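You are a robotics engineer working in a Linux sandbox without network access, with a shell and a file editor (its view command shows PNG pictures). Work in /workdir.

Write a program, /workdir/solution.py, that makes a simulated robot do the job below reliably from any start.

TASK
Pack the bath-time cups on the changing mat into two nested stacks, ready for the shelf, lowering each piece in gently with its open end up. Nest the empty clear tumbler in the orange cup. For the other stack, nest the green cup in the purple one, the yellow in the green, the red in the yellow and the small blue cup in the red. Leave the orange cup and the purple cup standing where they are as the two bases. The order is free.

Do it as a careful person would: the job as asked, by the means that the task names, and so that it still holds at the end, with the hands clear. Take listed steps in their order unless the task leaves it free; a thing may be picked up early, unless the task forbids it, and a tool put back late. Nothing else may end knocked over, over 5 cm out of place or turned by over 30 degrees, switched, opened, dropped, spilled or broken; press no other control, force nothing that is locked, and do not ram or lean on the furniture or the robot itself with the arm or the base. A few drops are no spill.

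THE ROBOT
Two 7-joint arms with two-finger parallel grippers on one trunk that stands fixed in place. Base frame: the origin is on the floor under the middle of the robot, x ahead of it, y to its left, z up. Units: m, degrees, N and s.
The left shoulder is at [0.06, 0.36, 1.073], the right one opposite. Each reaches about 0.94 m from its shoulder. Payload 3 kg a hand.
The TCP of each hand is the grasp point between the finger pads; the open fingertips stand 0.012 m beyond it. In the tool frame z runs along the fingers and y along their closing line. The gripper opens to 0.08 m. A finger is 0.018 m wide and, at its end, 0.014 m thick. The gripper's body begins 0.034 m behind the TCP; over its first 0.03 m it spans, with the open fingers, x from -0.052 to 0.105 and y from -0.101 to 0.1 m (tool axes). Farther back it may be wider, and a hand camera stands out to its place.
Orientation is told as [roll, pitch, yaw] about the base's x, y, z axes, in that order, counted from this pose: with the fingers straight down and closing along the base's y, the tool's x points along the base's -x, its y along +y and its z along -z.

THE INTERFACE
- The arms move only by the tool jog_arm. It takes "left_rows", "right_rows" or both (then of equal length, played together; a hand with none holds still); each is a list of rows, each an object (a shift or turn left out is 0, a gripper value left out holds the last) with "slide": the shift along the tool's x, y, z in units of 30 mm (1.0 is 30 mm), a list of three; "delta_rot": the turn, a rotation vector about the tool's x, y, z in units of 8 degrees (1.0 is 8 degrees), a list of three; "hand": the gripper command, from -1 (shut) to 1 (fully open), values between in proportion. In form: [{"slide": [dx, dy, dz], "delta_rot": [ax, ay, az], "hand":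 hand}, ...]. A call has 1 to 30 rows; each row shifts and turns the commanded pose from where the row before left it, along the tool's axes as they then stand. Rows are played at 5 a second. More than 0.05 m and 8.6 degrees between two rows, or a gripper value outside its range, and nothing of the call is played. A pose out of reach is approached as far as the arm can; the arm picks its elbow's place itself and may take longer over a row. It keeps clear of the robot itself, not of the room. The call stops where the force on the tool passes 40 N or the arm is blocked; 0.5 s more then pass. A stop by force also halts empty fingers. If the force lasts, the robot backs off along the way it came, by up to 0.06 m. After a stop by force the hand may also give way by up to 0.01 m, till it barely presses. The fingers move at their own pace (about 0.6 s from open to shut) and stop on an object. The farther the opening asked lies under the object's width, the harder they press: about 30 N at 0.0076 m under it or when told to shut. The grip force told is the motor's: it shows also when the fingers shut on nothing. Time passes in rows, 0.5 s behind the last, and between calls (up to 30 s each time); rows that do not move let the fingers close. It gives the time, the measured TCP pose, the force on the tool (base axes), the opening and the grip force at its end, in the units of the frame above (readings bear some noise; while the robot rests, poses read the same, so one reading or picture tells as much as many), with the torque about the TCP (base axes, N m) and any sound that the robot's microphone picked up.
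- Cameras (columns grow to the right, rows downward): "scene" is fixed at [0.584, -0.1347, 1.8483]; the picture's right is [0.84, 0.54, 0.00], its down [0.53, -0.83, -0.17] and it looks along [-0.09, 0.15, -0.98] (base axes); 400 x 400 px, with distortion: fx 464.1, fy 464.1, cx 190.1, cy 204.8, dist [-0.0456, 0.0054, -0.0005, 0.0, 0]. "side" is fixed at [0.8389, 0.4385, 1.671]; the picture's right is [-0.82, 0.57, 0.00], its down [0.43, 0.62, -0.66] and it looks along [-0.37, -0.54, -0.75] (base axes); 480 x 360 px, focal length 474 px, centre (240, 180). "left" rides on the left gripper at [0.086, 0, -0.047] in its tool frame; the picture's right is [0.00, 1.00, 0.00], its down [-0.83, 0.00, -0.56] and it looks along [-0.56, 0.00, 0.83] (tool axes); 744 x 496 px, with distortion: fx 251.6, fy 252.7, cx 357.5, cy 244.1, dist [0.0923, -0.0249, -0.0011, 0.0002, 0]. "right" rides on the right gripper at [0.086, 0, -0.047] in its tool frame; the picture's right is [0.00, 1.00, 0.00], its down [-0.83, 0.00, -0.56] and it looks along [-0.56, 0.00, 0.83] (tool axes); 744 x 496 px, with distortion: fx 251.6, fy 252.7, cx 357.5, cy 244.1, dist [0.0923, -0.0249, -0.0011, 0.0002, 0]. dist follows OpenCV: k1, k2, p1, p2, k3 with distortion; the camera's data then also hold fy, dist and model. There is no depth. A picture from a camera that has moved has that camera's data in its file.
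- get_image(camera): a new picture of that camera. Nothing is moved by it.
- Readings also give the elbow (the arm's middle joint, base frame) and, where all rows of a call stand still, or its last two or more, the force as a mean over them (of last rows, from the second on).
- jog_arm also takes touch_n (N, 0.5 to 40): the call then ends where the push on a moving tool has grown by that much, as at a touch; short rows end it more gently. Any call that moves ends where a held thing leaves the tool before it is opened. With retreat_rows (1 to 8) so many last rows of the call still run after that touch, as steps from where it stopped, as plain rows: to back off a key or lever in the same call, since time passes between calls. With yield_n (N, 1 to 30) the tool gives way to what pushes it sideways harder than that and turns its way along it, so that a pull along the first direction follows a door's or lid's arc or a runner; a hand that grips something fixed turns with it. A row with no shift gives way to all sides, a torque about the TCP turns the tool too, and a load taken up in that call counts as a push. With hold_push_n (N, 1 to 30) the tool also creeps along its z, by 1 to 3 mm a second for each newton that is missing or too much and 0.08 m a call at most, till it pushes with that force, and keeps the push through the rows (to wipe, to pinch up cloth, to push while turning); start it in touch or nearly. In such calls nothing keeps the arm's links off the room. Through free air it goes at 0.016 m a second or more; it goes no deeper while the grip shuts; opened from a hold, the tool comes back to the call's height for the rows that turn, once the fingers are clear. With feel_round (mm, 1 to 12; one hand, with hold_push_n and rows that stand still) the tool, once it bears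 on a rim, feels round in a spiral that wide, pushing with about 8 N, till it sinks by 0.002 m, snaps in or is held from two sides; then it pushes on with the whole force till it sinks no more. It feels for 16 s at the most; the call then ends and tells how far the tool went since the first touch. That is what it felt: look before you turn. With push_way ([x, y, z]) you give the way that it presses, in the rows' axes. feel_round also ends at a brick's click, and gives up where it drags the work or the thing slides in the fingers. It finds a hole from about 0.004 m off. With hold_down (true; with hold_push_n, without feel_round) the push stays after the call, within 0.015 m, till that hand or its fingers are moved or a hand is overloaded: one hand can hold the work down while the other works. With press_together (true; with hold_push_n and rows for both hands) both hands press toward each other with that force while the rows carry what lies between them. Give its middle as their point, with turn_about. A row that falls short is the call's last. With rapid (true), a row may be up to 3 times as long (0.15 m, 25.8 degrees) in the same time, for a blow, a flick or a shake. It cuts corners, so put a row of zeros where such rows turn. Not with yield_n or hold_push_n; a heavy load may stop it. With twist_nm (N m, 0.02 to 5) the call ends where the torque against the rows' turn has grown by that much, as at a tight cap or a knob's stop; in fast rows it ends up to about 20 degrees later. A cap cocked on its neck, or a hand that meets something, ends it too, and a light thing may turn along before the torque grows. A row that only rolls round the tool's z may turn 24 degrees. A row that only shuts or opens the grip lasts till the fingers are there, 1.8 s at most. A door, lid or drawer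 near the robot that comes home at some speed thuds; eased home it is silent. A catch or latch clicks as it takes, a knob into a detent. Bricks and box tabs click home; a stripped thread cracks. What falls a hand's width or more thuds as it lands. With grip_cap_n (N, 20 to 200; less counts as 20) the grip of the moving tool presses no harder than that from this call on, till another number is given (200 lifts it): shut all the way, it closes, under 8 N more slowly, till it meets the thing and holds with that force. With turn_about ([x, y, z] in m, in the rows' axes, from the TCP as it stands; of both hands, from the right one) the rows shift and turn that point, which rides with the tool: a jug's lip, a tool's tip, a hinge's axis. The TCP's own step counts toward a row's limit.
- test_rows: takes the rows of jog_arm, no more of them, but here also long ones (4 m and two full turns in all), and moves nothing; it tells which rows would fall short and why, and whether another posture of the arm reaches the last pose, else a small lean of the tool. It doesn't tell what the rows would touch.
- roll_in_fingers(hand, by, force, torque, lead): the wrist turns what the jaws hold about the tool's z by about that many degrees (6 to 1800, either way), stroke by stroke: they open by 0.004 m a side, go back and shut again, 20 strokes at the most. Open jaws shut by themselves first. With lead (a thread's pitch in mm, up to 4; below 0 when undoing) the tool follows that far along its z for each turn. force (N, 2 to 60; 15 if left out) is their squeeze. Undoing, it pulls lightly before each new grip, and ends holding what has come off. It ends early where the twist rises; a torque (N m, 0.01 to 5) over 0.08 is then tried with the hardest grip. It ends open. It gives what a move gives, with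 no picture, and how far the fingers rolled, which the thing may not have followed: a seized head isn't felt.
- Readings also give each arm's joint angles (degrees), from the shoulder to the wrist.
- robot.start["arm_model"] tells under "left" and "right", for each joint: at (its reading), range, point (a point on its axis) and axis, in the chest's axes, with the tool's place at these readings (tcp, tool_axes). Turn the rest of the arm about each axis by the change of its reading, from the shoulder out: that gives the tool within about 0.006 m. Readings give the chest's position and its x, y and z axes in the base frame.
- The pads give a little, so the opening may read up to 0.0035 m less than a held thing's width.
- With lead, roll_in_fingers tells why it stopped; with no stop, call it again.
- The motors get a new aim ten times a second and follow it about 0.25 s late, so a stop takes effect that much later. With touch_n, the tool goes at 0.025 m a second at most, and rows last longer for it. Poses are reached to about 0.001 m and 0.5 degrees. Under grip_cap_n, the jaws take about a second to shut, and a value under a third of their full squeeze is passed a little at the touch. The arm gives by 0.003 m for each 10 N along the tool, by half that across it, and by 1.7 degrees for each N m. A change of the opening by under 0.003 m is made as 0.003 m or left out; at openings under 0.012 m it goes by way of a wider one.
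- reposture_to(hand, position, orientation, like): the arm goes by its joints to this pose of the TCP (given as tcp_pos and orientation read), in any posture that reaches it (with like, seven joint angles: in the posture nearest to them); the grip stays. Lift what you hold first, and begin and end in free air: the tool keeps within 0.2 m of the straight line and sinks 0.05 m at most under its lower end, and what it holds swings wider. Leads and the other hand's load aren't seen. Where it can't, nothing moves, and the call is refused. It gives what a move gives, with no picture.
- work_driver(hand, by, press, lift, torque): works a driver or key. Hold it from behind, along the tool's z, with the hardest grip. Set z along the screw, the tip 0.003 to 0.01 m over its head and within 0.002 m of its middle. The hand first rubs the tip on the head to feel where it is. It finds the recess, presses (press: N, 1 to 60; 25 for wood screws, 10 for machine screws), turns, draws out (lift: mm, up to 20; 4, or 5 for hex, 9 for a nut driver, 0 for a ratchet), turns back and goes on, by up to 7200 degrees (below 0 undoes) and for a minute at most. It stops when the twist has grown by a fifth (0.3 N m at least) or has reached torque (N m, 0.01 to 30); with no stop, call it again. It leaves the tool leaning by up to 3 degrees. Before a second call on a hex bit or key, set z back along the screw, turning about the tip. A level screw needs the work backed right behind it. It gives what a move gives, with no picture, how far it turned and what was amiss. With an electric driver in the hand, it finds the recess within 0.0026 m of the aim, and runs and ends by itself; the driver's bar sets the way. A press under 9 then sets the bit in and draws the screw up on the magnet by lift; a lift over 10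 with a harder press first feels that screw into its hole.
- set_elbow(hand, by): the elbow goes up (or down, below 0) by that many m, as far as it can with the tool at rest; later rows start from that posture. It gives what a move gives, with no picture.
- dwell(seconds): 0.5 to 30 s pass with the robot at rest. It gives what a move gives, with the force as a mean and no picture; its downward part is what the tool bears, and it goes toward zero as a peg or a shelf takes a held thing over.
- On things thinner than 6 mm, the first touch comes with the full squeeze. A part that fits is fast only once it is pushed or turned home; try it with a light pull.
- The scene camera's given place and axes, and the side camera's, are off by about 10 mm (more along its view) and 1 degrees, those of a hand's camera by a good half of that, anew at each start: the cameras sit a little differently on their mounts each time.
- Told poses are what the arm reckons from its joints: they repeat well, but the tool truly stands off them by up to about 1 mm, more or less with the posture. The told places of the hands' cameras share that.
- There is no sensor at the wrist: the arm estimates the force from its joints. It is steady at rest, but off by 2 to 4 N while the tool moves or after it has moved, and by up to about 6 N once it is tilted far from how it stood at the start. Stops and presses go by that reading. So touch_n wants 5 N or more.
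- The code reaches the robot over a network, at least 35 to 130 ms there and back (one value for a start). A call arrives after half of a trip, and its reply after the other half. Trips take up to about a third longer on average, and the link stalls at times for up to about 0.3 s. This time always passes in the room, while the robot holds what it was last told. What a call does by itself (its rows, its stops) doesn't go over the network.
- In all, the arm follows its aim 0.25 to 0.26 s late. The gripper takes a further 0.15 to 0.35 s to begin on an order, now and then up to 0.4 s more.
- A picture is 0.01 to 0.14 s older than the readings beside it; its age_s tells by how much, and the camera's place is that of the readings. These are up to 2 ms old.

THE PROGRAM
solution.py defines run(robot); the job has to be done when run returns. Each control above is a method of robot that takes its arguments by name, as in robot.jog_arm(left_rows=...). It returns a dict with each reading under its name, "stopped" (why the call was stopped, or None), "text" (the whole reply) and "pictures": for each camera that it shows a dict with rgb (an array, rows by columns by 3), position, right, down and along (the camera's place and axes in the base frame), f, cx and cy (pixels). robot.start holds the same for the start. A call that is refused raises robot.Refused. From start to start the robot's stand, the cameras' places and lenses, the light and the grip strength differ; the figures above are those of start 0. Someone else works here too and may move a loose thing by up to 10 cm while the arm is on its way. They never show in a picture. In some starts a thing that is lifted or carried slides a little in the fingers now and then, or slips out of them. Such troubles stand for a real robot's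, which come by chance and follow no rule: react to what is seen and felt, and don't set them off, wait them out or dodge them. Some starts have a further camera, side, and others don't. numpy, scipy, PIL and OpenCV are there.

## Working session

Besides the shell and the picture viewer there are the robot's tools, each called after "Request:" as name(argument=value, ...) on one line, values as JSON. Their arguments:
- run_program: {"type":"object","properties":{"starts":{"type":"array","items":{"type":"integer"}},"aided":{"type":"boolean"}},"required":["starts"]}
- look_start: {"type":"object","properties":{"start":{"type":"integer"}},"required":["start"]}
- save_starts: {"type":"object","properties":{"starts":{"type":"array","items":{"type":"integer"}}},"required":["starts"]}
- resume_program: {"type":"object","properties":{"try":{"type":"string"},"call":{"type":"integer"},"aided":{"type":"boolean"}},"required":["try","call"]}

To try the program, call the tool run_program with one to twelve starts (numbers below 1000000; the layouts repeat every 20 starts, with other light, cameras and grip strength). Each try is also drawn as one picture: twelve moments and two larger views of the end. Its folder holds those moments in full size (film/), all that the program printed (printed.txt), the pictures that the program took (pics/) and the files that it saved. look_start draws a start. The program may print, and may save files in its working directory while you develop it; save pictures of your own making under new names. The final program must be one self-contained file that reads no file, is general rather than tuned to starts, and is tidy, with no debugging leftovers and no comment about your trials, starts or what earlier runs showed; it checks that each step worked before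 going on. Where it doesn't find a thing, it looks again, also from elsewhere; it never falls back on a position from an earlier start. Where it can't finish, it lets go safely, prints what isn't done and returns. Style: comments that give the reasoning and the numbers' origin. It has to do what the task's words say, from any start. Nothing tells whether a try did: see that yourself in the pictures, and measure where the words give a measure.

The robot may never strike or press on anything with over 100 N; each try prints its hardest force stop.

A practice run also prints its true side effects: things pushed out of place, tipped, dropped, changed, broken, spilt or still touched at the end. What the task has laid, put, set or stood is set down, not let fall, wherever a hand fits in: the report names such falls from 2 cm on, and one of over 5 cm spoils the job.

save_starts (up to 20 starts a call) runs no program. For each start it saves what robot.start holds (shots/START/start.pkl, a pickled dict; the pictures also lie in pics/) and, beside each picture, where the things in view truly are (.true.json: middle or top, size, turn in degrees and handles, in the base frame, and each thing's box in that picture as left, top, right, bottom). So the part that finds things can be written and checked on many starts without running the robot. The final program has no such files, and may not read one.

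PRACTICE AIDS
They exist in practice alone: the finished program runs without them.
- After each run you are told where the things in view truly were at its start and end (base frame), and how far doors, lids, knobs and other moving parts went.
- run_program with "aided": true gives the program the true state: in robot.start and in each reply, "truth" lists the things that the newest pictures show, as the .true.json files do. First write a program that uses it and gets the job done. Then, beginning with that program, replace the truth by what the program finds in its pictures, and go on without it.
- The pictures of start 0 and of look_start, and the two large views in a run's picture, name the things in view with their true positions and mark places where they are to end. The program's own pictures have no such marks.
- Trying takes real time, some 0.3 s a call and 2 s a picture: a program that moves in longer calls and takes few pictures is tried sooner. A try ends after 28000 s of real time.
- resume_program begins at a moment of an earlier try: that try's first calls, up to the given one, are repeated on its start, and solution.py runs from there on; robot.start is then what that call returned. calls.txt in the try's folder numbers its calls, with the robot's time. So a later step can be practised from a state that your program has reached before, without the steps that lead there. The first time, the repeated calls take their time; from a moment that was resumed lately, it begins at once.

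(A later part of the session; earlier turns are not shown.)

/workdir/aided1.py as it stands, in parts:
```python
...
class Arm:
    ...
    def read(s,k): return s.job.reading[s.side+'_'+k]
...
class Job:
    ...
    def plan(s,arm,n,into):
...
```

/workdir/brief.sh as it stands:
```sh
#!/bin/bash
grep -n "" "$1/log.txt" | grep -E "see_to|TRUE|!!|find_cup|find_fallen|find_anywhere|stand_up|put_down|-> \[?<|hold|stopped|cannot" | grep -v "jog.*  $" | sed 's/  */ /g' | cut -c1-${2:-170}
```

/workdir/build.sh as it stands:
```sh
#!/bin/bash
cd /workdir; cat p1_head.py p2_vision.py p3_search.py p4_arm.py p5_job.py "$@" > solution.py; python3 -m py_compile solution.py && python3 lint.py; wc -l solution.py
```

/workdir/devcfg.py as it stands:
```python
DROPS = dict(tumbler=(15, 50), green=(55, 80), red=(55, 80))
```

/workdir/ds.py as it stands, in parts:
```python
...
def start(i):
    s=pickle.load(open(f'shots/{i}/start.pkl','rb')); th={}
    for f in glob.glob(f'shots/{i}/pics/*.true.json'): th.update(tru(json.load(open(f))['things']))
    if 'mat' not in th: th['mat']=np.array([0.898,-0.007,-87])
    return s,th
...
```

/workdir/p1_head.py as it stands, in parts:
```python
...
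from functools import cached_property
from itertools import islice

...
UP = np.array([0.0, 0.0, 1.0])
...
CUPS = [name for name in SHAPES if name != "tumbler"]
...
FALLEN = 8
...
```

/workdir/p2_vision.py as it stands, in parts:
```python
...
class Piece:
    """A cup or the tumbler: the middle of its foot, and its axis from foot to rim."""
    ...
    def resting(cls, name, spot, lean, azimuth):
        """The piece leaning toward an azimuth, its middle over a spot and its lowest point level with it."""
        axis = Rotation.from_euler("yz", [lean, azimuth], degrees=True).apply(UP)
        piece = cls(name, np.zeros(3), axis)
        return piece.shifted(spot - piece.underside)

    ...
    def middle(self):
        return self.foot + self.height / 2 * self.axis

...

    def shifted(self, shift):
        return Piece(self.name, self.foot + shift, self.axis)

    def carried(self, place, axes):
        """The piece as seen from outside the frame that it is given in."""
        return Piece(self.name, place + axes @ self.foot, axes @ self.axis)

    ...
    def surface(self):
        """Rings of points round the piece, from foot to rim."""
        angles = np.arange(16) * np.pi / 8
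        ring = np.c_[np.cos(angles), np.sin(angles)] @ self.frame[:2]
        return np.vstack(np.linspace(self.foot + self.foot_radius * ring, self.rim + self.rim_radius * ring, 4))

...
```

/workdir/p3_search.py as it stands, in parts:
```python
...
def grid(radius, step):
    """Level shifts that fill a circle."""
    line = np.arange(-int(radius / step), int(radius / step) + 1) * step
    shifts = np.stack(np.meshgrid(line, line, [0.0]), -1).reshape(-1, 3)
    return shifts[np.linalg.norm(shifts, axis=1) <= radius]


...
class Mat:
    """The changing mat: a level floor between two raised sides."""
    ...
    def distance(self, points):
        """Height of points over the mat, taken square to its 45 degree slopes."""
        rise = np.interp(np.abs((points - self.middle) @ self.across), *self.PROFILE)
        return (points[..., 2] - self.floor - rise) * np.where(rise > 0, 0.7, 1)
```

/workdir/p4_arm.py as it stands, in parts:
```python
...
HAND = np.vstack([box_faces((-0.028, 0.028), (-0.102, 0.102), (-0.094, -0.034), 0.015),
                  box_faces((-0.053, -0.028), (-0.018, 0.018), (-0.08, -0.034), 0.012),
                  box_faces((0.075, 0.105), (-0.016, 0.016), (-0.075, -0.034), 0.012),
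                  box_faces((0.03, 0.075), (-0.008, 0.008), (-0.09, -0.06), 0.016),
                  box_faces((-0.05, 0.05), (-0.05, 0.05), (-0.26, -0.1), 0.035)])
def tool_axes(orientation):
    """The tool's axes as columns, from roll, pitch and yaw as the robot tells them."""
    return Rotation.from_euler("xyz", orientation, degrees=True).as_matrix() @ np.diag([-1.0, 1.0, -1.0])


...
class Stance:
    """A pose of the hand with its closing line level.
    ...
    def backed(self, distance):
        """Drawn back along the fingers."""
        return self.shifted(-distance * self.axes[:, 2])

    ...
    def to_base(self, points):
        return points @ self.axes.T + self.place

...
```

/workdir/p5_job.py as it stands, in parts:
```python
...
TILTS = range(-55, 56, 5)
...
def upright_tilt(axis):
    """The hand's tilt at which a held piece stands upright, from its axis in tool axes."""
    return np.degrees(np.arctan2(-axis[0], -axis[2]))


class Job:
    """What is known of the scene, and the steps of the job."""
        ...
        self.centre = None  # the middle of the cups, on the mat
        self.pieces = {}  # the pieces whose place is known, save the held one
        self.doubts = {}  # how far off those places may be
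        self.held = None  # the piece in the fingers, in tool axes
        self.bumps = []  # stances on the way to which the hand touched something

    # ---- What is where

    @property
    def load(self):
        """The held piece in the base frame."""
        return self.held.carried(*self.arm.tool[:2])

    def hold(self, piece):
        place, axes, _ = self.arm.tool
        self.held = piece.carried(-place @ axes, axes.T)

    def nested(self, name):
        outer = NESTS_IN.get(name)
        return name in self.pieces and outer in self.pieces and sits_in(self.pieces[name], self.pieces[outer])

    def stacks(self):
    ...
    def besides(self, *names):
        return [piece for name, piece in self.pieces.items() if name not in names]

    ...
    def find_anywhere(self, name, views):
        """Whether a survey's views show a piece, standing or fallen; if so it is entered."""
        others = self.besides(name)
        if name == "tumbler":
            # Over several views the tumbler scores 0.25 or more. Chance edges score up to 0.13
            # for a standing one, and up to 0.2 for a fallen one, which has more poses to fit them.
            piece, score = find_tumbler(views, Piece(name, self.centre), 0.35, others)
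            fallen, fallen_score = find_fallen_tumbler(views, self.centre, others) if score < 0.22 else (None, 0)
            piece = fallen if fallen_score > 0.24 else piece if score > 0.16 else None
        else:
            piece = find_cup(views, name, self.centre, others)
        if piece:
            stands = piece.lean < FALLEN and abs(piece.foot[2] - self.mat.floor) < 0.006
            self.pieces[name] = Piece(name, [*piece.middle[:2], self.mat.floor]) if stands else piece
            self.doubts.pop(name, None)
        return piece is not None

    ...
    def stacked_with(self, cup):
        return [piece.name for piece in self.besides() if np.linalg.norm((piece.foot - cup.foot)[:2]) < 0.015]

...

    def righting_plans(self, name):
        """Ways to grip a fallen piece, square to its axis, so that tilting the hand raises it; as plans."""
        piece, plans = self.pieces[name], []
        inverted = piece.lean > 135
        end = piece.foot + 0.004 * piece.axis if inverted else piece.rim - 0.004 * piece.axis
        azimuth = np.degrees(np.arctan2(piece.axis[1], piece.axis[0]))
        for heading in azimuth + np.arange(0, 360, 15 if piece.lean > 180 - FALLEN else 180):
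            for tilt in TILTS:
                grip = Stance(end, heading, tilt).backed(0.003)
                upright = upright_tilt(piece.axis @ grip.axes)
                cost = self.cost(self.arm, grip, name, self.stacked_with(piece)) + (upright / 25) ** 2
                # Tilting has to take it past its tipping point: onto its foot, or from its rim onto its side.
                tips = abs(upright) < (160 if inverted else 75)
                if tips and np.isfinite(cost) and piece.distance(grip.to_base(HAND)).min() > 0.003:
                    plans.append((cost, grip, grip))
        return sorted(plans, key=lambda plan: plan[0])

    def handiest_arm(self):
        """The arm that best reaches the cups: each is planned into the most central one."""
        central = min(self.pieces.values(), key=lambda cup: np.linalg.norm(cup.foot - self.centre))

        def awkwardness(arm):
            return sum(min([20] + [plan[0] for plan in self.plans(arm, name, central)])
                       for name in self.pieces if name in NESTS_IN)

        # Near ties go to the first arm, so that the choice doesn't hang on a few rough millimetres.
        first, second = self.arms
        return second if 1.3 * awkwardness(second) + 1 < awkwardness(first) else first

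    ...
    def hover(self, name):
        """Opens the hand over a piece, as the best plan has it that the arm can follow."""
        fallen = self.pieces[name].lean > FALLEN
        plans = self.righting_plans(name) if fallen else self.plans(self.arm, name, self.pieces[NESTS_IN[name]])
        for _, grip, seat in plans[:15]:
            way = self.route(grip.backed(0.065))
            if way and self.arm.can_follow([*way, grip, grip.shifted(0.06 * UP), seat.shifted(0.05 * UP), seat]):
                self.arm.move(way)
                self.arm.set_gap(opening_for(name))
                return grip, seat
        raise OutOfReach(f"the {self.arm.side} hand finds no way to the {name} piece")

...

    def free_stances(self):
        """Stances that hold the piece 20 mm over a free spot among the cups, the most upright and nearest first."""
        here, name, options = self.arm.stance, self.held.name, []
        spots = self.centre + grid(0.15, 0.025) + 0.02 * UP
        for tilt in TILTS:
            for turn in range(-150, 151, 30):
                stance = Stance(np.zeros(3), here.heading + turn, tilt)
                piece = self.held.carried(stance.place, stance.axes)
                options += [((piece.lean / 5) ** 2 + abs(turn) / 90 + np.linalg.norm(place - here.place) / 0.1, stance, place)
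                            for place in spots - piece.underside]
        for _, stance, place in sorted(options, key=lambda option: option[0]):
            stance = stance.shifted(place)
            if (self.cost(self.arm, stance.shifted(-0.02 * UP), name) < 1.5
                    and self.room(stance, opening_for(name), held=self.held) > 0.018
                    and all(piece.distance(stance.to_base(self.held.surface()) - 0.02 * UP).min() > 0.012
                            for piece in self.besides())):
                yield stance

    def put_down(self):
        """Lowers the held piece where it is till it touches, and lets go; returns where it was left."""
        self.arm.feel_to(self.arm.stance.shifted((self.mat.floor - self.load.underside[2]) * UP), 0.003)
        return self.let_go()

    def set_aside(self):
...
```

```bash
cd /workdir && grep -n -B8 -A6 "blocked" runs/016_start71/log.txt | sed 's/  */ /g' | cut -c1-220; ./brief.sh runs/016_start60 150 | head -50
```

```text
218- jog 183.2 5 <S [0.7676, -0.0217, 1.0322] h80 t15> gap 0.0799 0.1 E [0.3289, -0.2888, 1.244] F [-1.7, 1.6, 0.8] 
219- -> <green [0.7705, -0.0095, 0.9482] lean 1> (0.0s)
220- TRUE green foot [0.77, -0.01, 0.939] tilt 0
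221- look 26
222- find_in_outer [ green [view]]
223- -> True (0.0s)
224- see_to [ yellow]
225- hover [ yellow]
226: jog 185.4 7 <S [0.772, -0.0882, 1.031] h61 t12> gap 0.0799 0.0 E [0.3119, -0.308, 1.2742] F [-1.4, -0.3, -0.2] stopped in row 6 (right hand): the arm was blocked; the commanded pose is now the measured one ['the rig
227: !! Trouble("the hand didn't arrive: stopped in row 6 (right hand): the arm was blocked; the commanded pose is now the measured one")
228- clear_hand []
229- jog 187.0 5 <S [0.7712, -0.0887, 1.1294] h61 t12> gap 0.0799 0.0 E [0.3069, -0.3023, 1.2792] F [0.4, -1.7, -2.1] ['the right forearm leant on something, up to 17 N', 'stops so far: 1']
230- jog 187.8 1 <S [0.7713, -0.0889, 1.1294] h61 t12> gap 0.0799 0.1 E [0.3069, -0.3023, 1.2792] F [0.0, -1.4, -2.2] ['stops so far: 1']
231- seek [ yellow [0.7815, -0.1203, 0.9291]]
232- survey [ [0.7815, -0.1203, 0.9291] 0]
233- jog 191.6 16 <S [0.7159, -0.1153, 1.1145] h-32 t-10> gap 0.0799 0.1 E [0.295, -0.2901, 1.2891] F [-1.1, -0.1, 0.0] ['stops so far: 1']
14: TRUE tumbler foot [0.615, -0.148, 0.9295] tilt 0
15: TRUE orange foot [0.742, 0.092, 0.929] tilt 0
16: TRUE green foot [0.573, 0.064, 0.929] tilt 0
17: TRUE purple foot [0.658, 0.007, 0.929] tilt 0
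18: TRUE yellow foot [0.714, -0.078, 0.929] tilt 0
19: TRUE red foot [0.509, -0.028, 0.929] tilt 0
20: TRUE blue foot [0.573, -0.078, 0.929] tilt 0
34: -> [<tumbler [0.7383, 0.095, 0.9341] lean 0> 0.0502] (0.4s)
36: find_anywhere [ tumbler [view view view view]]
38: -> [<tumbler [0.615, -0.1497, 0.9291] lean 0> 0.2876] (1.8s)
40: see_to [ tumbler]
44: -> [<S [0.615, -0.1497, 1.0141] h-40 t5> <S [0.7423, 0.091, 1.0191] h-40 t5>] (0.6s)
48: -> [<tumbler [0.6145, -0.1482, 0.9291] lean 0> 0.2558] (0.1s)
50: -> [<tumbler [0.6145, -0.1482, 0.9291] lean 0> 0.2558] (0.1s)
58: -> [<tumbler [0.615, -0.1482, 0.9291] lean 0> 0.2689] (0.1s)
60: -> [<tumbler [0.615, -0.1482, 0.9291] lean 0> 0.2689] (0.1s)
68: -> [<tumbler [0.615, -0.1482, 0.9291] lean 0> 0.3053] (0.1s)
70: -> [<tumbler [0.615, -0.1482, 0.9291] lean 0> 0.3053] (0.1s)
74: hold [ <tumbler [0.615, -0.1482, 0.9291] lean 0>]
77: TRUE tumbler foot [0.614, -0.148, 0.9545] tilt 0
80: -> <tumbler [0.6145, -0.1478, 0.9545] lean 0> (0.3s)
81: hold [ <tumbler [0.6145, -0.1478, 0.9545] lean 0>]
87: !! Trouble('the tumbler piece is not in the fingers')
94: TRUE tumbler MIDDLE [0.651, -0.2, 0.958] tilt 88
95: TRUE yellow foot [0.733, -0.074, 0.929] tilt 0
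96: TRUE red foot [0.503, -0.023, 0.929] tilt 0
97: TRUE blue foot [0.511, -0.076, 0.929] tilt 0
108: -> [<tumbler [0.7395, 0.0954, 0.9341] lean 0> 0.0346] (0.4s)
110: find_anywhere [ tumbler [view view view view]]
112: -> [<tumbler [0.849, -0.1147, 0.9291] lean 0> 0.1073] (1.9s)
113: find_fallen_tumbler 
114: -> [<tumbler [0.6949, -0.1737, 0.9561] lean 88 az -153 mid [0.648, -0.197, 0.958]> 0.2382] (24.3s)
128: -> [<tumbler [0.7401, 0.0959, 0.9341] lean 0> 0.0338] (0.4s)
130: find_anywhere [ tumbler [view view view view]]
132: -> [<tumbler [0.485, -0.2052, 0.9291] lean 0> 0.1180] (1.6s)
133: find_fallen_tumbler 
134: -> [<tumbler [0.6938, -0.1742, 0.9566] lean 88 az -153 mid [0.647, -0.198, 0.959]> 0.2453] (21.3s)
136: stand_up [ tumbler]
138: cannot [<S [0.5135, -0.0614, 1.1469] h-8 t-25> <S [0.5543, -0.2455, 0.9995] h-153 t-55> <S [0.5543, -0.2455, 0.9995] h-153 t-55>]
139: cannot [<S [0.5135, -0.0614, 1.1469] h-8 t-25> <S [0.5576, -0.2439, 1.0042] h-153 t-50> <S [0.5576, -0.2439, 1.0042] h-153 t-50>]
140: cannot [<S [0.5135, -0.0614, 1.1469] h-8 t-25> <S [0.5611, -0.242, 1.0085] h-153 t-45> <S [0.5611, -0.242, 1.0085] h-153 t-45>]
141: cannot [<S [0.5135, -0.0614, 1.1469] h-8 t-25> <S [0.565, -0.2401, 1.0125] h-153 t-40> <S [0.565, -0.2401, 1.0125] h-153 t-40>]
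142: cannot [<S [0.5135, -0.0614, 1.1469] h-8 t-25> <S [0.5692, -0.2379, 1.0162] h-153 t-35> <S [0.5692, -0.2379, 1.0162] h-153 t-35>]
145: -> [<S [0.6026, -0.2208, 0.9631] h27 t30> <S [0.6026, -0.2208, 0.9631] h27 t30>] (0.1s)
149: -> [<tumbler [0.6963, -0.1782, 0.9566] lean 88 az -153 mid [0.65, -0.202, 0.959]> 0.2862] (0.1s)
151: -> [<tumbler [0.6963, -0.1782, 0.9566] lean 88 az -153 mid [0.65, -0.202, 0.959]> 0.2862] (0.1s)
159: -> [<tumbler [0.6963, -0.1777, 0.9566] lean 88 az -153 mid [0.65, -0.202, 0.959]> 0.3101] (0.1s)
161: -> [<tumbler [0.6963, -0.1777, 0.9566] lean 88 az -153 mid [0.65, -0.202, 0.959]> 0.3101] (0.1s)
169: -> [<tumbler [0.6988, -0.1762, 0.9566] lean 88 az -153 mid [0.652, -0.2, 0.959]> 0.3085] (0.1s)
171: -> [<tumbler [0.6988, -0.1762, 0.9566] lean 88 az -153 mid [0.652, -0.2, 0.959]> 0.3085] (0.1s)
```

```bash
cd /workdir && ./brief.sh runs/016_start60 150 | sed -n 50,75p; sed -i 's/fallen_score > 0.24/fallen_score > 0.21/' p5_job.py; echo "DROPS = dict(tumbler=None, green=None, yellow=None, red=None, blue=None)" > devcfg.py; ./build.sh devcfg.py devdrop.py devlog.py
```

```text
171: -> [<tumbler [0.6988, -0.1762, 0.9566] lean 88 az -153 mid [0.652, -0.2, 0.959]> 0.3085] (0.1s)
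175: hold [ <tumbler [0.6988, -0.1762, 0.9566] lean 88 az -153 mid [0.652, -0.2, 0.959]>]
178: TRUE tumbler MIDDLE [0.651, -0.2, 0.983] tilt 88
181: -> <tumbler [0.6974, -0.1765, 0.981] lean 88 az -153 mid [0.651, -0.2, 0.983]> (1.9s)
182: hold [ <tumbler [0.6974, -0.1765, 0.981] lean 88 az -153 mid [0.651, -0.2, 0.983]>]
187: TRUE tumbler foot [0.599, -0.134, 0.9495] tilt 3
190: -> <tumbler [0.6001, -0.1327, 0.9481] lean 3> (0.4s)
191: hold [ <tumbler [0.6001, -0.1327, 0.9481] lean 3>]
193: put_down []
200: -> <tumbler [0.5998, -0.1337, 0.9308] lean 3> (0.0s)
201: -> <tumbler [0.5998, -0.1337, 0.9308] lean 3> (0.0s)
202: -> <tumbler [0.5998, -0.1337, 0.9308] lean 3> (0.7s)
203: -> <tumbler [0.5998, -0.1337, 0.9308] lean 3> (3.6s)
206: cannot [<S [0.621, -0.1005, 1.0655] h57 t-55> <S [0.5865, -0.0868, 1.1149] h-92 t-10> <S [0.5865, -0.0868, 1.1149] h-92 t-10>]
208: TRUE tumbler foot [0.601, -0.131, 0.9295] tilt 0
217: -> [<tumbler [0.7541, 0.0869, 0.9341] lean 0> 0.0602] (0.3s)
219: find_anywhere [ tumbler [view view view]]
221: -> [<tumbler [0.6005, -0.1322, 0.9291] lean 0> 0.2924] (1.3s)
226: -> [<S [0.6005, -0.1322, 1.0141] h-40 t0> <S [0.7426, 0.0909, 1.0191] h-40 t0>] (0.6s)
230: -> [<tumbler [0.6005, -0.1317, 0.9291] lean 0> 0.2248] (0.1s)
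232: -> [<tumbler [0.6005, -0.1317, 0.9291] lean 0> 0.2248] (0.1s)
240: -> [<tumbler [0.6005, -0.1312, 0.9291] lean 0> 0.2309] (0.1s)
242: -> [<tumbler [0.6005, -0.1312, 0.9291] lean 0> 0.2309] (0.1s)
250: -> [<tumbler [0.6005, -0.1307, 0.9291] lean 0> 0.2342] (0.1s)
252: -> [<tumbler [0.6005, -0.1307, 0.9291] lean 0> 0.2342] (0.1s)
256: hold [ <tumbler [0.6005, -0.1307, 0.9291] lean 0>]
1428 solution.py
```

Request:
run_program(starts=[62,64,74,63], aided=true)

```text
start 62: the program ran to its end; ended at 353 s after 280 calls; force stops 0; side effects: none; picture: runs/017_start62/film.png
truly, at the start (base frame, m): toothbrush glass middle [0.58, -0.113, 0.982], turned -45.0 degrees; stacking cup middle [0.707, 0.127, 0.949], turned -45.0 degrees; stacking cup middle [0.537, 0.099, 0.949], turned -45.0 degrees; stacking cup middle [0.622, 0.042, 0.949], turned -45.0 degrees; stacking cup middle [0.679, -0.042, 0.949], turned -45.0 degrees; stacking cup middle [0.474, 0.007, 0.949], turned -45.0 degrees; stacking cup middle [0.537, -0.042, 0.949], turned -45.0 degrees; changing mat middle [0.711, 0.135, 0.949], turned -42.0 degrees; washing machine cord middle [0.987, 0.47, 1.222]
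truly, at the end (base frame, m): toothbrush glass middle [0.707, 0.125, 0.986], turned -40.0 degrees; stacking cup middle [0.707, 0.127, 0.949], turned -45.0 degrees; stacking cup middle [0.623, 0.042, 0.959], turned -31.0 degrees; stacking cup middle [0.623, 0.042, 0.949], turned -45.0 degrees; stacking cup middle [0.623, 0.043, 0.969], turned -65.0 degrees; stacking cup middle [0.624, 0.043, 0.978], turned -45.0 degrees; stacking cup middle [0.624, 0.043, 0.989], turned -45.0 degrees; changing mat middle [0.711, 0.135, 0.949], turned -42.0 degrees; wash corner light switch middle [0.629, -0.577, 1.12], turned to 7.0 degrees (shut -7.0, open 7.0); baby powder flip cap middle [1.004, 0.014, 1.014], turned to -0.0 degrees (shut 0.0, open 150.0); lid middle [0.97, -0.136, 0.983], turned -45.0 degrees
truly, parts that move: baby powder flip cap turns from 0 (shut) to 150 (open) degrees: -0 at the start, -0 to -0 on the way, -0 at the end; wash corner light switch turns from -7 (shut) to 7 (open) degrees: 7 at the start, 7 to 7 on the way, 7 at the end; cold water stop valve handle turns from 0 (shut) to 90 (open) degrees: 90 at the start, 90 to 90 on the way, 90 at the end; baby lotion flip cap turns from 0 (shut) to 150 (open) degrees: -0 at the start, -0 to -0 on the way, -0 at the end
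DROPPED tumbler
the tumbler piece is not in the fingers
DROPPED green
the green piece is not in the fingers
DROPPED yellow
the yellow piece is not in the fingers
DROPPED red
the red piece is not in the fingers
DROPPED blue
the blue piece is not in the fingers
Both stacks are nested.

start 64: the program ran to its end; ended at 302 s after 224 calls; force stops 0; side effects: stacking cup tipped; picture: runs/017_start64/film.png
truly, at the start (base frame, m): toothbrush glass middle [0.28, -0.49, 0.982], turned -90.0 degrees; stacking cup middle [0.54, -0.41, 0.949], turned -90.0 degrees; stacking cup middle [0.4, -0.31, 0.949], turned -90.0 degrees; stacking cup middle [0.42, -0.41, 0.949], turned -90.0 degrees; stacking cup middle [0.4, -0.51, 0.949], turned -90.0 degrees; stacking cup middle [0.29, -0.33, 0.949], turned -90.0 degrees; stacking cup middle [0.3, -0.41, 0.949], turned -90.0 degrees; water heater stop valve handle middle [0.603, -0.776, 1.231], turned to 90.0 degrees (shut 0.0, open 90.0); toothpaste dispenser tongue middle [0.892, -0.078, 1.206], slid to -0.0 (shut 0.0, open 0.016); toothpaste tube middle [0.905, -0.078, 1.333], turned -90.0 degrees; changing mat middle [0.548, -0.407, 0.949], turned -87.0 degrees; face serum pump middle [0.881, 0.004, 1.083], slid to -0.0 (shut 0.0, open 0.014); basin tap lever middle [0.754, 0.258, 1.071], turned to -0.0 degrees (shut 0.0, open 22.0); baby powder flip cap middle [0.669, -0.7, 1.014], turned to -0.0 degrees (shut 0.0, open 150.0); basin tap heat collar middle [0.765, 0.258, 1.047], turned to 0.0 degrees (shut -45.0, open 45.0); face serum bottle middle [0.882, 0.005, 1.015], turned -70.0 degrees
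truly, at the end (base frame, m): toothbrush glass middle [0.543, -0.413, 0.986], turned -90.0 degrees; stacking cup middle [0.54, -0.41, 0.949], turned -90.0 degrees; stacking cup middle [0.421, -0.408, 0.96], turned -89.0 degrees; stacking cup middle [0.421, -0.408, 0.949], turned -89.0 degrees; stacking cup middle [0.347, -0.482, 0.957], turned -36.0 degrees; stacking cup middle [0.29, -0.33, 0.949], turned -90.0 degrees; stacking cup middle [0.3, -0.41, 0.949], turned -90.0 degrees; changing mat middle [0.548, -0.407, 0.949], turned -87.0 degrees; baby powder flip cap middle [0.669, -0.7, 1.014], turned to -0.0 degrees (shut 0.0, open 150.0); lid middle [0.54, -0.782, 0.983], turned -90.0 degrees; patterned hand towel middle [0.53, 0.649, 1.201], its own corners [[0.404, 0.651, 1.012], [0.661, 0.637, 1.016], [0.656, 0.644, 1.045], [0.405, 0.656, 1.049]], 5% lying open; baby powder bottle middle [0.67, -0.7, 0.954], turned -90.0 degrees
truly, parts that move: water heater stop valve handle turns from 0 (shut) to 90 (open) degrees: 90 at the start, 90 to 90 on the way, 90 at the end; toothpaste dispenser tongue slides from 0 (shut) to 16 (open) mm: -0 at the start, -0 to -0 on the way, -0 at the end; face serum pump slides from 0 (shut) to 14 (open) mm: -0 at the start, -0 to -0 on the way, -0 at the end; basin tap lever turns from 0 (shut) to 22 (open) degrees: -0 at the start, -0 to -0 on the way, -0 at the end; baby powder flip cap turns from 0 (shut) to 150 (open) degrees: -0 at the start, -0 to -0 on the way, -0 at the end; basin tap heat collar turns from -45 (shut) to 45 (open) degrees: 0 at the start, 0 to 0 on the way, 0 at the end; cold water stop valve handle turns from 0 (shut) to 90 (open) degrees: 90 at the start, 90 to 90 on the way, 90 at the end
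DROPPED tumbler
the tumbler piece is not in the fingers
DROPPED green
the green piece is not in the fingers
DROPPED yellow
the yellow piece is not in the fingers
the right hand finds no way to the yellow piece
the left hand finds no way to the yellow piece
the left hand finds no way to the yellow piece
the right hand finds no way to the yellow piece
Not done: yellow in green, red in yellow, blue in red.

start 74: the program ran to its end; ended at 353 s after 276 calls; force stops 0; side effects: none; picture: runs/017_start74/film.png
truly, at the start (base frame, m): toothbrush glass middle [0.63, -0.09, 0.982], turned -90.0 degrees; stacking cup middle [0.89, -0.01, 0.949], turned -90.0 degrees; stacking cup middle [0.75, 0.09, 0.949], turned -90.0 degrees; stacking cup middle [0.77, -0.01, 0.949], turned -90.0 degrees; stacking cup middle [0.75, -0.11, 0.949], turned -90.0 degrees; stacking cup middle [0.64, 0.07, 0.949], turned -90.0 degrees; stacking cup middle [0.65, -0.01, 0.949], turned -90.0 degrees
truly, at the end (base frame, m): toothbrush glass middle [0.893, -0.01, 0.986], turned -90.0 degrees; stacking cup middle [0.89, -0.01, 0.949], turned -90.0 degrees; stacking cup middle [0.778, -0.029, 0.959], turned -51.0 degrees; stacking cup middle [0.778, -0.028, 0.949], turned -96.0 degrees; stacking cup middle [0.778, -0.029, 0.969], turned -62.0 degrees; stacking cup middle [0.778, -0.029, 0.978], turned -90.0 degrees; stacking cup middle [0.778, -0.029, 0.988], turned -90.0 degrees; wash corner light switch middle [0.336, -0.453, 1.12], turned to 7.0 degrees (shut -7.0, open 7.0); laundry light switch middle [0.336, -0.489, 1.12], turned to 7.0 degrees (shut -7.0, open 7.0); changing mat middle [0.898, -0.007, 0.949], turned -87.0 degrees
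truly, parts that move: washing machine start button slides from 0 (shut) to 2 (open) mm: -0 at the start, -0 to -0 on the way, -0 at the end; baby powder flip cap turns from 0 (shut) to 150 (open) degrees: -0 at the start, -0 to -0 on the way, -0 at the end; water heater stop valve handle turns from 0 (shut) to 90 (open) degrees: 90 at the start, 90 to 90 on the way, 90 at the end; cold water stop valve handle turns from 0 (shut) to 90 (open) degrees: 90 at the start, 90 to 90 on the way, 90 at the end; baby lotion flip cap turns from 0 (shut) to 150 (open) degrees: -0 at the start, -0 to -0 on the way, -0 at the end; wash corner light switch turns from -7 (shut) to 7 (open) degrees: 7 at the start, 7 to 7 on the way, 7 at the end; laundry light switch turns from -7 (shut) to 7 (open) degrees: 7 at the start, 7 to 7 on the way, 7 at the end
DROPPED tumbler
the tumbler piece is not in the fingers
DROPPED green
the green piece is not in the fingers
DROPPED yellow
the yellow piece is not in the fingers
DROPPED red
the red piece is not in the fingers
DROPPED blue
the blue piece is not in the fingers
Both stacks are nested.

start 63: the program ran to its end; ended at 494 s after 201 calls; force stops 0; side effects: tooth glass tipped; stacking cup tipped; picture: runs/017_start63/film.png
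truly, at the start (base frame, m): toothbrush glass middle [0.615, -0.148, 0.982], turned -45.0 degrees; stacking cup middle [0.742, 0.092, 0.949], turned -45.0 degrees; stacking cup middle [0.573, 0.064, 0.949], turned -45.0 degrees; stacking cup middle [0.658, 0.007, 0.949], turned -45.0 degrees; stacking cup middle [0.714, -0.078, 0.949], turned -45.0 degrees; stacking cup middle [0.509, -0.028, 0.949], turned -45.0 degrees; stacking cup middle [0.573, -0.078, 0.949], turned -45.0 degrees; wash corner light switch middle [0.664, -0.613, 1.12], turned to 7.0 degrees (shut -7.0, open 7.0); toothpaste dispenser tongue middle [0.757, 0.576, 1.206], slid to -0.0 (shut 0.0, open 0.016); changing mat middle [0.746, 0.1, 0.949], turned -42.0 degrees; face serum pump middle [0.69, 0.626, 1.083], slid to -0.0 (shut 0.0, open 0.014)
truly, at the end (base frame, m): toothbrush glass middle [0.668, -0.159, 0.958], turned -179.0 degrees; stacking cup middle [0.742, 0.092, 0.949], turned -45.0 degrees; stacking cup middle [0.58, 0.062, 0.96], turned -87.0 degrees; stacking cup middle [0.658, 0.007, 0.949], turned -45.0 degrees; stacking cup middle [0.714, -0.078, 0.949], turned -45.0 degrees; stacking cup middle [0.509, -0.028, 0.949], turned -45.0 degrees; stacking cup middle [0.57, -0.062, 0.949], turned -47.0 degrees; changing mat middle [0.746, 0.1, 0.949], turned -42.0 degrees; wash corner light switch middle [0.664, -0.613, 1.12], turned to 7.0 degrees (shut -7.0, open 7.0)
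truly, parts that move: wash corner light switch turns from -7 (shut) to 7 (open) degrees: 7 at the start, 7 to 7 on the way, 7 at the end; toothpaste dispenser tongue slides from 0 (shut) to 16 (open) mm: -0 at the start, -0 to -0 on the way, -0 at the end; face serum pump slides from 0 (shut) to 14 (open) mm: -0 at the start, -0 to -0 on the way, -0 at the end; baby powder flip cap turns from 0 (shut) to 150 (open) degrees: -0 at the start, -0 to -0 on the way, -0 at the end; cold water stop valve handle turns from 0 (shut) to 90 (open) degrees: 90 at the start, 90 to 90 on the way, 90 at the end
DROPPED tumbler
the tumbler piece is not in the fingers
the left hand finds no way to the tumbler piece
the right hand finds no way to the tumbler piece
DROPPED green
the green piece is not in the fingers
the right hand finds no way to the green piece
the left hand finds no way to the green piece
the left hand finds no way to the tumbler piece
the right hand finds no way to the tumbler piece
the right hand finds no way to the green piece
the left hand finds no way to the green piece
Not done: tumbler in orange, green in purple, yellow in green, red in yellow, blue in red.
```

```bash
cd /workdir && python3 - <<'E'
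s=open('p5_job.py').read()
old=s[s.index("    def righting_plans(self, name):"):s.index("    def handiest_arm")]
new='''    def righting_plans(self, piece):
        """Ways to grip a fallen piece square to its axis, as plans: best are those that take least tilt to raise it."""
        azimuth = np.degrees(np.arctan2(piece.axis[1], piece.axis[0]))
        headings = azimuth + np.arange(0, 360, 15 if piece.lean > 180 - FALLEN else 180)
        plans = []
        for depth in np.arange(0.004, piece.height, 0.016):
            for heading, tilt in product(headings, TILTS):
                grip = Stance(piece.rim - depth * piece.axis, heading, tilt).backed(0.003)
                cost = (self.cost(self.arm, grip, piece.name, self.stacked_with(piece))
                        + (upright_tilt(piece.axis @ grip.axes) / 25) ** 2 + depth / 0.02)
                if np.isfinite(cost) and piece.distance(grip.to_base(HAND)).min() > 0.003:
                    plans.append((cost, grip, grip))
        return sorted(plans, key=lambda plan: plan[0])

'''
s=s.replace(old,new)
s=s.replace("self.righting_plans(name) if fallen","self.righting_plans(self.pieces[name]) if fallen")
old=s[s.index("    def free_stances(self):"):s.index("    def put_down(self):")]
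new='''    def free_stances(self):
        """Stances that hold the piece 20 mm over a free spot among the cups, best first.

        It is to stand if the hand can bring it well within its tipping angle. Else it is to lie
        so that the next grip can do that: 8 is the cost of a grip that takes 65 degrees of tilt.
        """
        here, name, options = self.arm.stance, self.held.name, []
        tipping = np.degrees(np.arctan2(self.held.foot_radius, self.held.height / 2))
        for tilt, turn in product(TILTS, range(-180, 180, 30)):
            stance = Stance(np.zeros(3), here.heading + turn, tilt)
            piece = self.held.carried(stance.place, stance.axes)
            misfit = piece.lean if piece.lean < 0.65 * tipping else 50 + abs(piece.lean - 87)
            options += [((misfit / 5) ** 2 + abs(turn) / 90 + np.linalg.norm(place - here.place) / 0.1, stance, place)
                        for place in self.centre + grid(0.2, 0.025) - piece.underside if misfit < 80]
        for _, stance, place in sorted(options, key=lambda option: option[0]):
            stance = stance.shifted(place)
            piece = self.held.carried(stance.place, stance.axes)
            if (self.cost(self.arm, stance, name) < 1.5 and self.mat.distance(piece.surface()).min() > -0.001
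                    and all(other.distance(piece.surface()).min() > 0.02 for other in self.besides())
                    and (piece.lean < tipping or any(plan[0] < 8 for plan in self.righting_plans(piece)))):
                yield stance.shifted(0.02 * UP)

'''
s=s.replace(old,new)
open('p5_job.py','w').write(s)
h=open('p1_head.py').read().replace("import islice","import islice, product"); open('p1_head.py','w').write(h)
E
cat > t_right.py <<'E'
import pickle, sys, time, ds, collections
exec(''.join(open(f).read() for f in 'p1_head.py p2_vision.py p3_search.py p4_arm.py p5_job.py'.split()))
class R:
    class Refused(Exception): pass
    def test_rows(self, **k): return {'text': 'every row is in reach'}
rng=np.random.default_rng(1)
for s in (0,1,11):
    r = R(); r.start, th = ds.start(s)
    job = Job(r); job.mat=Mat(0.929); job.mat.middle=np.r_[th['mat'][:2],0.929]; a=np.radians(th['mat'][2]); job.mat.across=np.array([np.cos(a),np.sin(a),0])
    job.centre=np.mean([th[n] for n in CUPS],axis=0)
    for name in ('tumbler','green','blue'):
      res=collections.Counter(); t=time.time()
      for trial in range(int(sys.argv[1])):
        job.pieces={n:Piece(n,th[n]) for n in CUPS if n!=name}
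        if name!='tumbler': job.pieces['tumbler']=Piece('tumbler',th['orange']+0.005*UP)
        if name=='blue':
            for k,n in enumerate(('green','yellow','red')): job.pieces[n]=Piece(n,th['purple']+0.01*(k+1)*UP)
        while True:
            p=Piece.resting(name,job.centre+np.r_[rng.uniform(-.15,.15,2),0],180 if (name!='tumbler' and trial%6==0) else 86,rng.uniform(0,360))
            if all(o.distance(p.surface()).min()>0.002 for o in job.besides()) and job.mat.distance(p.surface()).min()>-0.001: break
        out='none'
        for arm in (job.arms[::-1] if s==1 else job.arms):
            job.arm=arm; q=p; steps=[]
            for k in range(3):
                job.pieces[name]=q; job.held=None
                pl=job.righting_plans(q)
                if not pl: steps.append('nogrip'); break
                g=pl[0][1]
                arm.reading=dict(r.start); arm.reading.update({f'{arm.side}_tcp_pos':g.place,f'{arm.side}_orientation':[0,-g.tilt,g.heading],f'{arm.side}_finger_gap':2*p.rim_radius})
                job.hold(job.pieces.pop(name)); arm.reading[f'{arm.side}_tcp_pos']=g.place+0.025*UP
                way = next(filter(None, map(job.route, islice(job.free_stances(), 15))), None)
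                if not way: steps.append('noway'); break
                q=job.held.carried(way[-1].place-0.02*UP,way[-1].axes)
                if q.lean<45: steps.append('up'); break
                steps.append('lay'); q=Piece.resting(name,np.r_[q.middle[:2],0.929],86,np.degrees(np.arctan2(q.axis[1],q.axis[0])))
            if steps==['nogrip']: continue
            out=('inv ' if p.lean>135 else '')+('' if arm.side==('right' if s==1 else 'left') else '2nd ')+'-'.join(steps)
            break
        res[out]+=1
      print(s,name,dict(sorted(res.items())),round(time.time()-t),flush=True)
E
timeout 560 python3 t_right.py 18
```

```text
0 tumbler {'lay-up': 7, 'up': 11} 16
0 green {'2nd up': 1, 'inv 2nd lay-up': 1, 'inv lay-up': 2, 'lay-up': 1, 'none': 6, 'up': 7} 47
0 blue {'2nd lay-up': 1, 'inv 2nd lay-up': 1, 'inv lay-up': 2, 'lay-up': 4, 'none': 4, 'up': 6} 48
1 tumbler {'2nd noway': 1, 'lay-lay-lay': 4, 'lay-lay-up': 3, 'lay-up': 2, 'none': 3, 'up': 5} 208
1 green {'2nd lay-up': 2, 'inv noway': 3, 'lay-up': 7, 'none': 4, 'up': 2} 71
1 blue {'2nd lay-up': 2, 'inv noway': 3, 'lay-up': 2, 'none': 5, 'noway': 1, 'up': 5} 140
11 tumbler {'2nd lay-up': 1, 'lay-up': 5, 'none': 6, 'up': 6} 19
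```

```bash
cd /workdir && sed -e 's/for s in (0,1,11)/for s in (1,)/' -e "s/for name in ('tumbler','green','blue')/for name in ('tumbler','green')/" -e "s/                if not way: steps/                print(name,trial,k,'lean',round(q.lean),'grip twist',round(arm.twist(g)),'tilt',g.tilt,'depth',round((q.rim-g.place)@q.axis,3),'upright',round(upright_tilt(job.held.axis)),'cost',round(pl[0][0],1), way and (round(arm.twist(way[-1])),way[-1].tilt))\n                if not way: steps/" t_right.py > /tmp/t_r2.py && cp /tmp/t_r2.py t_r2.py && timeout 560 python3 t_r2.py 7
```

```text
tumbler 0 0 lean 86 grip twist 10 tilt -5 depth 0.1 upright -91 cost 18.8 (-18, -15)
tumbler 0 1 lean 86 grip twist -22 tilt 10 depth 0.003 upright -76 cost 10.9 (2, 10)
tumbler 0 2 lean 86 grip twist 2 tilt 25 depth 0.003 upright -61 cost 7.4 (2, -55)
tumbler 1 0 lean 86 grip twist -49 tilt -20 depth 0.003 upright 66 cost 8.4 (-50, 55)
tumbler 2 0 lean 86 grip twist -17 tilt 0 depth 0.036 upright 86 cost 14.9 (-29, 0)
tumbler 2 1 lean 86 grip twist -28 tilt -35 depth 0.018 upright 51 cost 6.5 (-30, 50)
tumbler 4 0 lean 86 grip twist 11 tilt 10 depth 0.003 upright -76 cost 9.9 (11, 5)
tumbler 4 1 lean 86 grip twist 11 tilt 15 depth 0.003 upright -71 cost 9.2 (11, -55)
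tumbler 5 0 lean 86 grip twist 2 tilt -15 depth 0.101 upright -101 cost 22.6 None
1 tumbler {'lay-lay-up': 1, 'lay-up': 2, 'none': 2, 'noway': 1, 'up': 1} 57
green 0 0 lean 180 grip twist 54 tilt -40 depth 0.038 upright 140 cost 34.4 None
green 1 0 lean 86 grip twist 98 tilt -35 depth 0.018 upright 51 cost 6.5 (37, 25)
green 2 0 lean 86 grip twist -77 tilt -35 depth 0.018 upright 51 cost 6.2 (-41, 20)
green 5 0 lean 86 grip twist -50 tilt 15 depth 0.003 upright -71 cost 9.8 (-7, -55)
green 6 0 lean 180 grip twist -51 tilt -40 depth 0.038 upright 140 cost 34.7 None
1 green {'inv noway': 2, 'none': 2, 'up': 3} 21
```

```bash
cd /workdir && python3 - <<'E'
s=open('p5_job.py').read()
old=s[s.index("    def free_stances(self):"):s.index("    def put_down(self):")]
new='''    def free_stances(self):
        """Stances that hold the piece 20 mm over a free spot among the cups, best first.

        It is to stand if the hand can bring it well within its tipping angle. Else it is to lie
        so that the next grip can do that: 7 is the cost of a grip that takes 60 degrees of tilt.
        """
        here, name, options = self.arm.stance, self.held.name, []
        tipping = np.degrees(np.arctan2(self.held.foot_radius, self.held.height / 2))
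        spots = self.centre + grid(0.2, 0.025)
        spots = [spot for spot in spots if min(other.distance(spot) for other in self.besides()) > self.held.rim_radius + 0.02]
        for tilt, turn in product(TILTS, range(-180, 180, 30)):
            stance = Stance(np.zeros(3), here.heading + turn, tilt)
            piece = self.held.carried(stance.place, stance.axes)
            error = piece.lean if piece.lean < 0.65 * tipping else 50 + abs(piece.lean - 87)
            options += [((error / 5) ** 2 + abs(turn) / 90 + np.linalg.norm(place - here.place) / 0.1, stance, place)
                        for place in spots - piece.underside if error < 80]
        for _, stance, place in sorted(options, key=lambda option: option[0]):
            stance = stance.shifted(place)
            piece = self.held.carried(stance.place, stance.axes)
            if (self.cost(self.arm, stance, name) > 1.5 or self.mat.distance(piece.surface()).min() < -0.001
                    or any(other.distance(piece.surface()).min() < 0.02 for other in self.besides())):
                continue
            lying = Piece.resting(name, piece.underside, 87, piece.azimuth)
            if piece.lean < tipping or any(plan[0] < 7 for plan in self.righting_plans(lying)):
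                yield stance.shifted(0.02 * UP)

'''
s=s.replace(old,new)
s=s.replace('''        azimuth = np.degrees(np.arctan2(piece.axis[1], piece.axis[0]))
        headings = azimuth + np''','''        headings = piece.azimuth + np''')
open('p5_job.py','w').write(s)
v=open('p2_vision.py').read()
v=v.replace('''    def shifted(self, shift):
        return Piece(self.name, self.foot + shift''','''    @property
    def azimuth(self):
        return np.degrees(np.arctan2(self.axis[1], self.axis[0]))

    def shifted(self, shift):
        return Piece(self.name, self.foot + shift''')
open('p2_vision.py','w').write(v)
E
timeout 570 python3 t_right.py 14
```

```text
0 tumbler {'lay-up': 6, 'up': 8} 12
0 green {'inv lay-up': 3, 'lay-up': 2, 'none': 1, 'up': 8} 22
0 blue {'inv lay-up': 3, 'lay-up': 3, 'none': 5, 'up': 3} 22
1 tumbler {'lay-up': 7, 'none': 3, 'noway': 1, 'up': 3} 185
1 green {'inv noway': 3, 'lay-up': 3, 'none': 4, 'up': 4} 23
1 blue {'2nd lay-up': 1, 'inv noway': 3, 'lay-up': 4, 'none': 5, 'up': 1} 41
11 tumbler {'2nd up': 1, 'lay-up': 4, 'none': 3, 'up': 6} 10
11 green {'2nd lay-up': 1, '2nd up': 1, 'inv lay-up': 3, 'lay-up': 4, 'none': 3, 'up': 2} 28
11 blue {'inv lay-up': 2, 'lay-up': 4, 'none': 6, 'up': 2} 35
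```

```bash
cd /workdir && cat > t_none.py <<'E'
import pickle, sys, time, ds, collections
exec(''.join(open(f).read() for f in 'p1_head.py p2_vision.py p3_search.py p4_arm.py p5_job.py'.split()))
class R:
    class Refused(Exception): pass
class RS(Stance):
    def __init__(s, place, heading, tilt, roll):
        s.place, s.heading, s.tilt, s.roll = np.array(place, float), heading, tilt, roll
        s.axes = tool_axes([roll, -tilt, heading])
    def shifted(s, d): return RS(s.place+d, s.heading, s.tilt, s.roll)
rng=np.random.default_rng(2); of=opening_for
for s in (0,1,11):
    r = R(); r.start, th = ds.start(s)
    job = Job(r); job.mat=Mat(0.929); job.mat.middle=np.r_[th['mat'][:2],0.929]; a=np.radians(th['mat'][2]); job.mat.across=np.array([np.cos(a),np.sin(a),0])
    job.centre=np.mean([th[n] for n in CUPS],axis=0); job.arm=job.arms[1 if s==1 else 0]
    for name in ('tumbler','green','blue'):
      res=collections.Counter(); t=time.time()
      for trial in range(int(sys.argv[1])):
        job.pieces={n:Piece(n,th[n]) for n in CUPS if n!=name}
        if name!='tumbler': job.pieces['tumbler']=Piece('tumbler',th['orange']+0.005*UP)
        if name=='blue':
            for k,n in enumerate(('green','yellow','red')): job.pieces[n]=Piece(n,th['purple']+0.01*(k+1)*UP)
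        while True:
            p=Piece.resting(name,job.centre+np.r_[rng.uniform(-.15,.15,2),0],86,rng.uniform(0,360))
            if all(o.distance(p.surface()).min()>0.002 for o in job.besides()) and job.mat.distance(p.surface()).min()>-0.001: break
        job.pieces[name]=p
        def any_grip(rolls, tilts, back=0.003):
            return any(np.isfinite(job.cost(job.arm, g, name, [name])) and p.distance(g.to_base(HAND)).min()>0.003 for d in np.arange(0.004,p.height,0.016) for h in (0,180) for roll in rolls for tilt in tilts for g in [RS(p.rim-d*p.axis,p.azimuth+h,tilt,roll).backed(back)])
        if any_grip([0],TILTS): out='ok'
        elif any_grip([0],TILTS,0.008): out='shallow'
        elif any_grip([-25,-15,-8,8,15,25],[-10,0,10],0.006): out='roll'
        else: out='none'
        res[out]+=1
      print(s,name,dict(sorted(res.items())),round(time.time()-t),flush=True)
E
timeout 570 python3 t_none.py 50
```

```text
0 tumbler {'ok': 47, 'roll': 1, 'shallow': 2} 3
0 green {'none': 9, 'ok': 33, 'roll': 7, 'shallow': 1} 3
0 blue {'none': 16, 'ok': 31, 'roll': 2, 'shallow': 1} 3
1 tumbler {'none': 1, 'ok': 36, 'roll': 9, 'shallow': 4} 4
1 green {'none': 8, 'ok': 32, 'roll': 3, 'shallow': 7} 3
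1 blue {'none': 12, 'ok': 30, 'roll': 6, 'shallow': 2} 3
11 tumbler {'none': 16, 'ok': 33, 'roll': 1} 4
11 green {'none': 18, 'ok': 14, 'roll': 15, 'shallow': 3} 3
11 blue {'none': 13, 'ok': 33, 'roll': 4} 2
```

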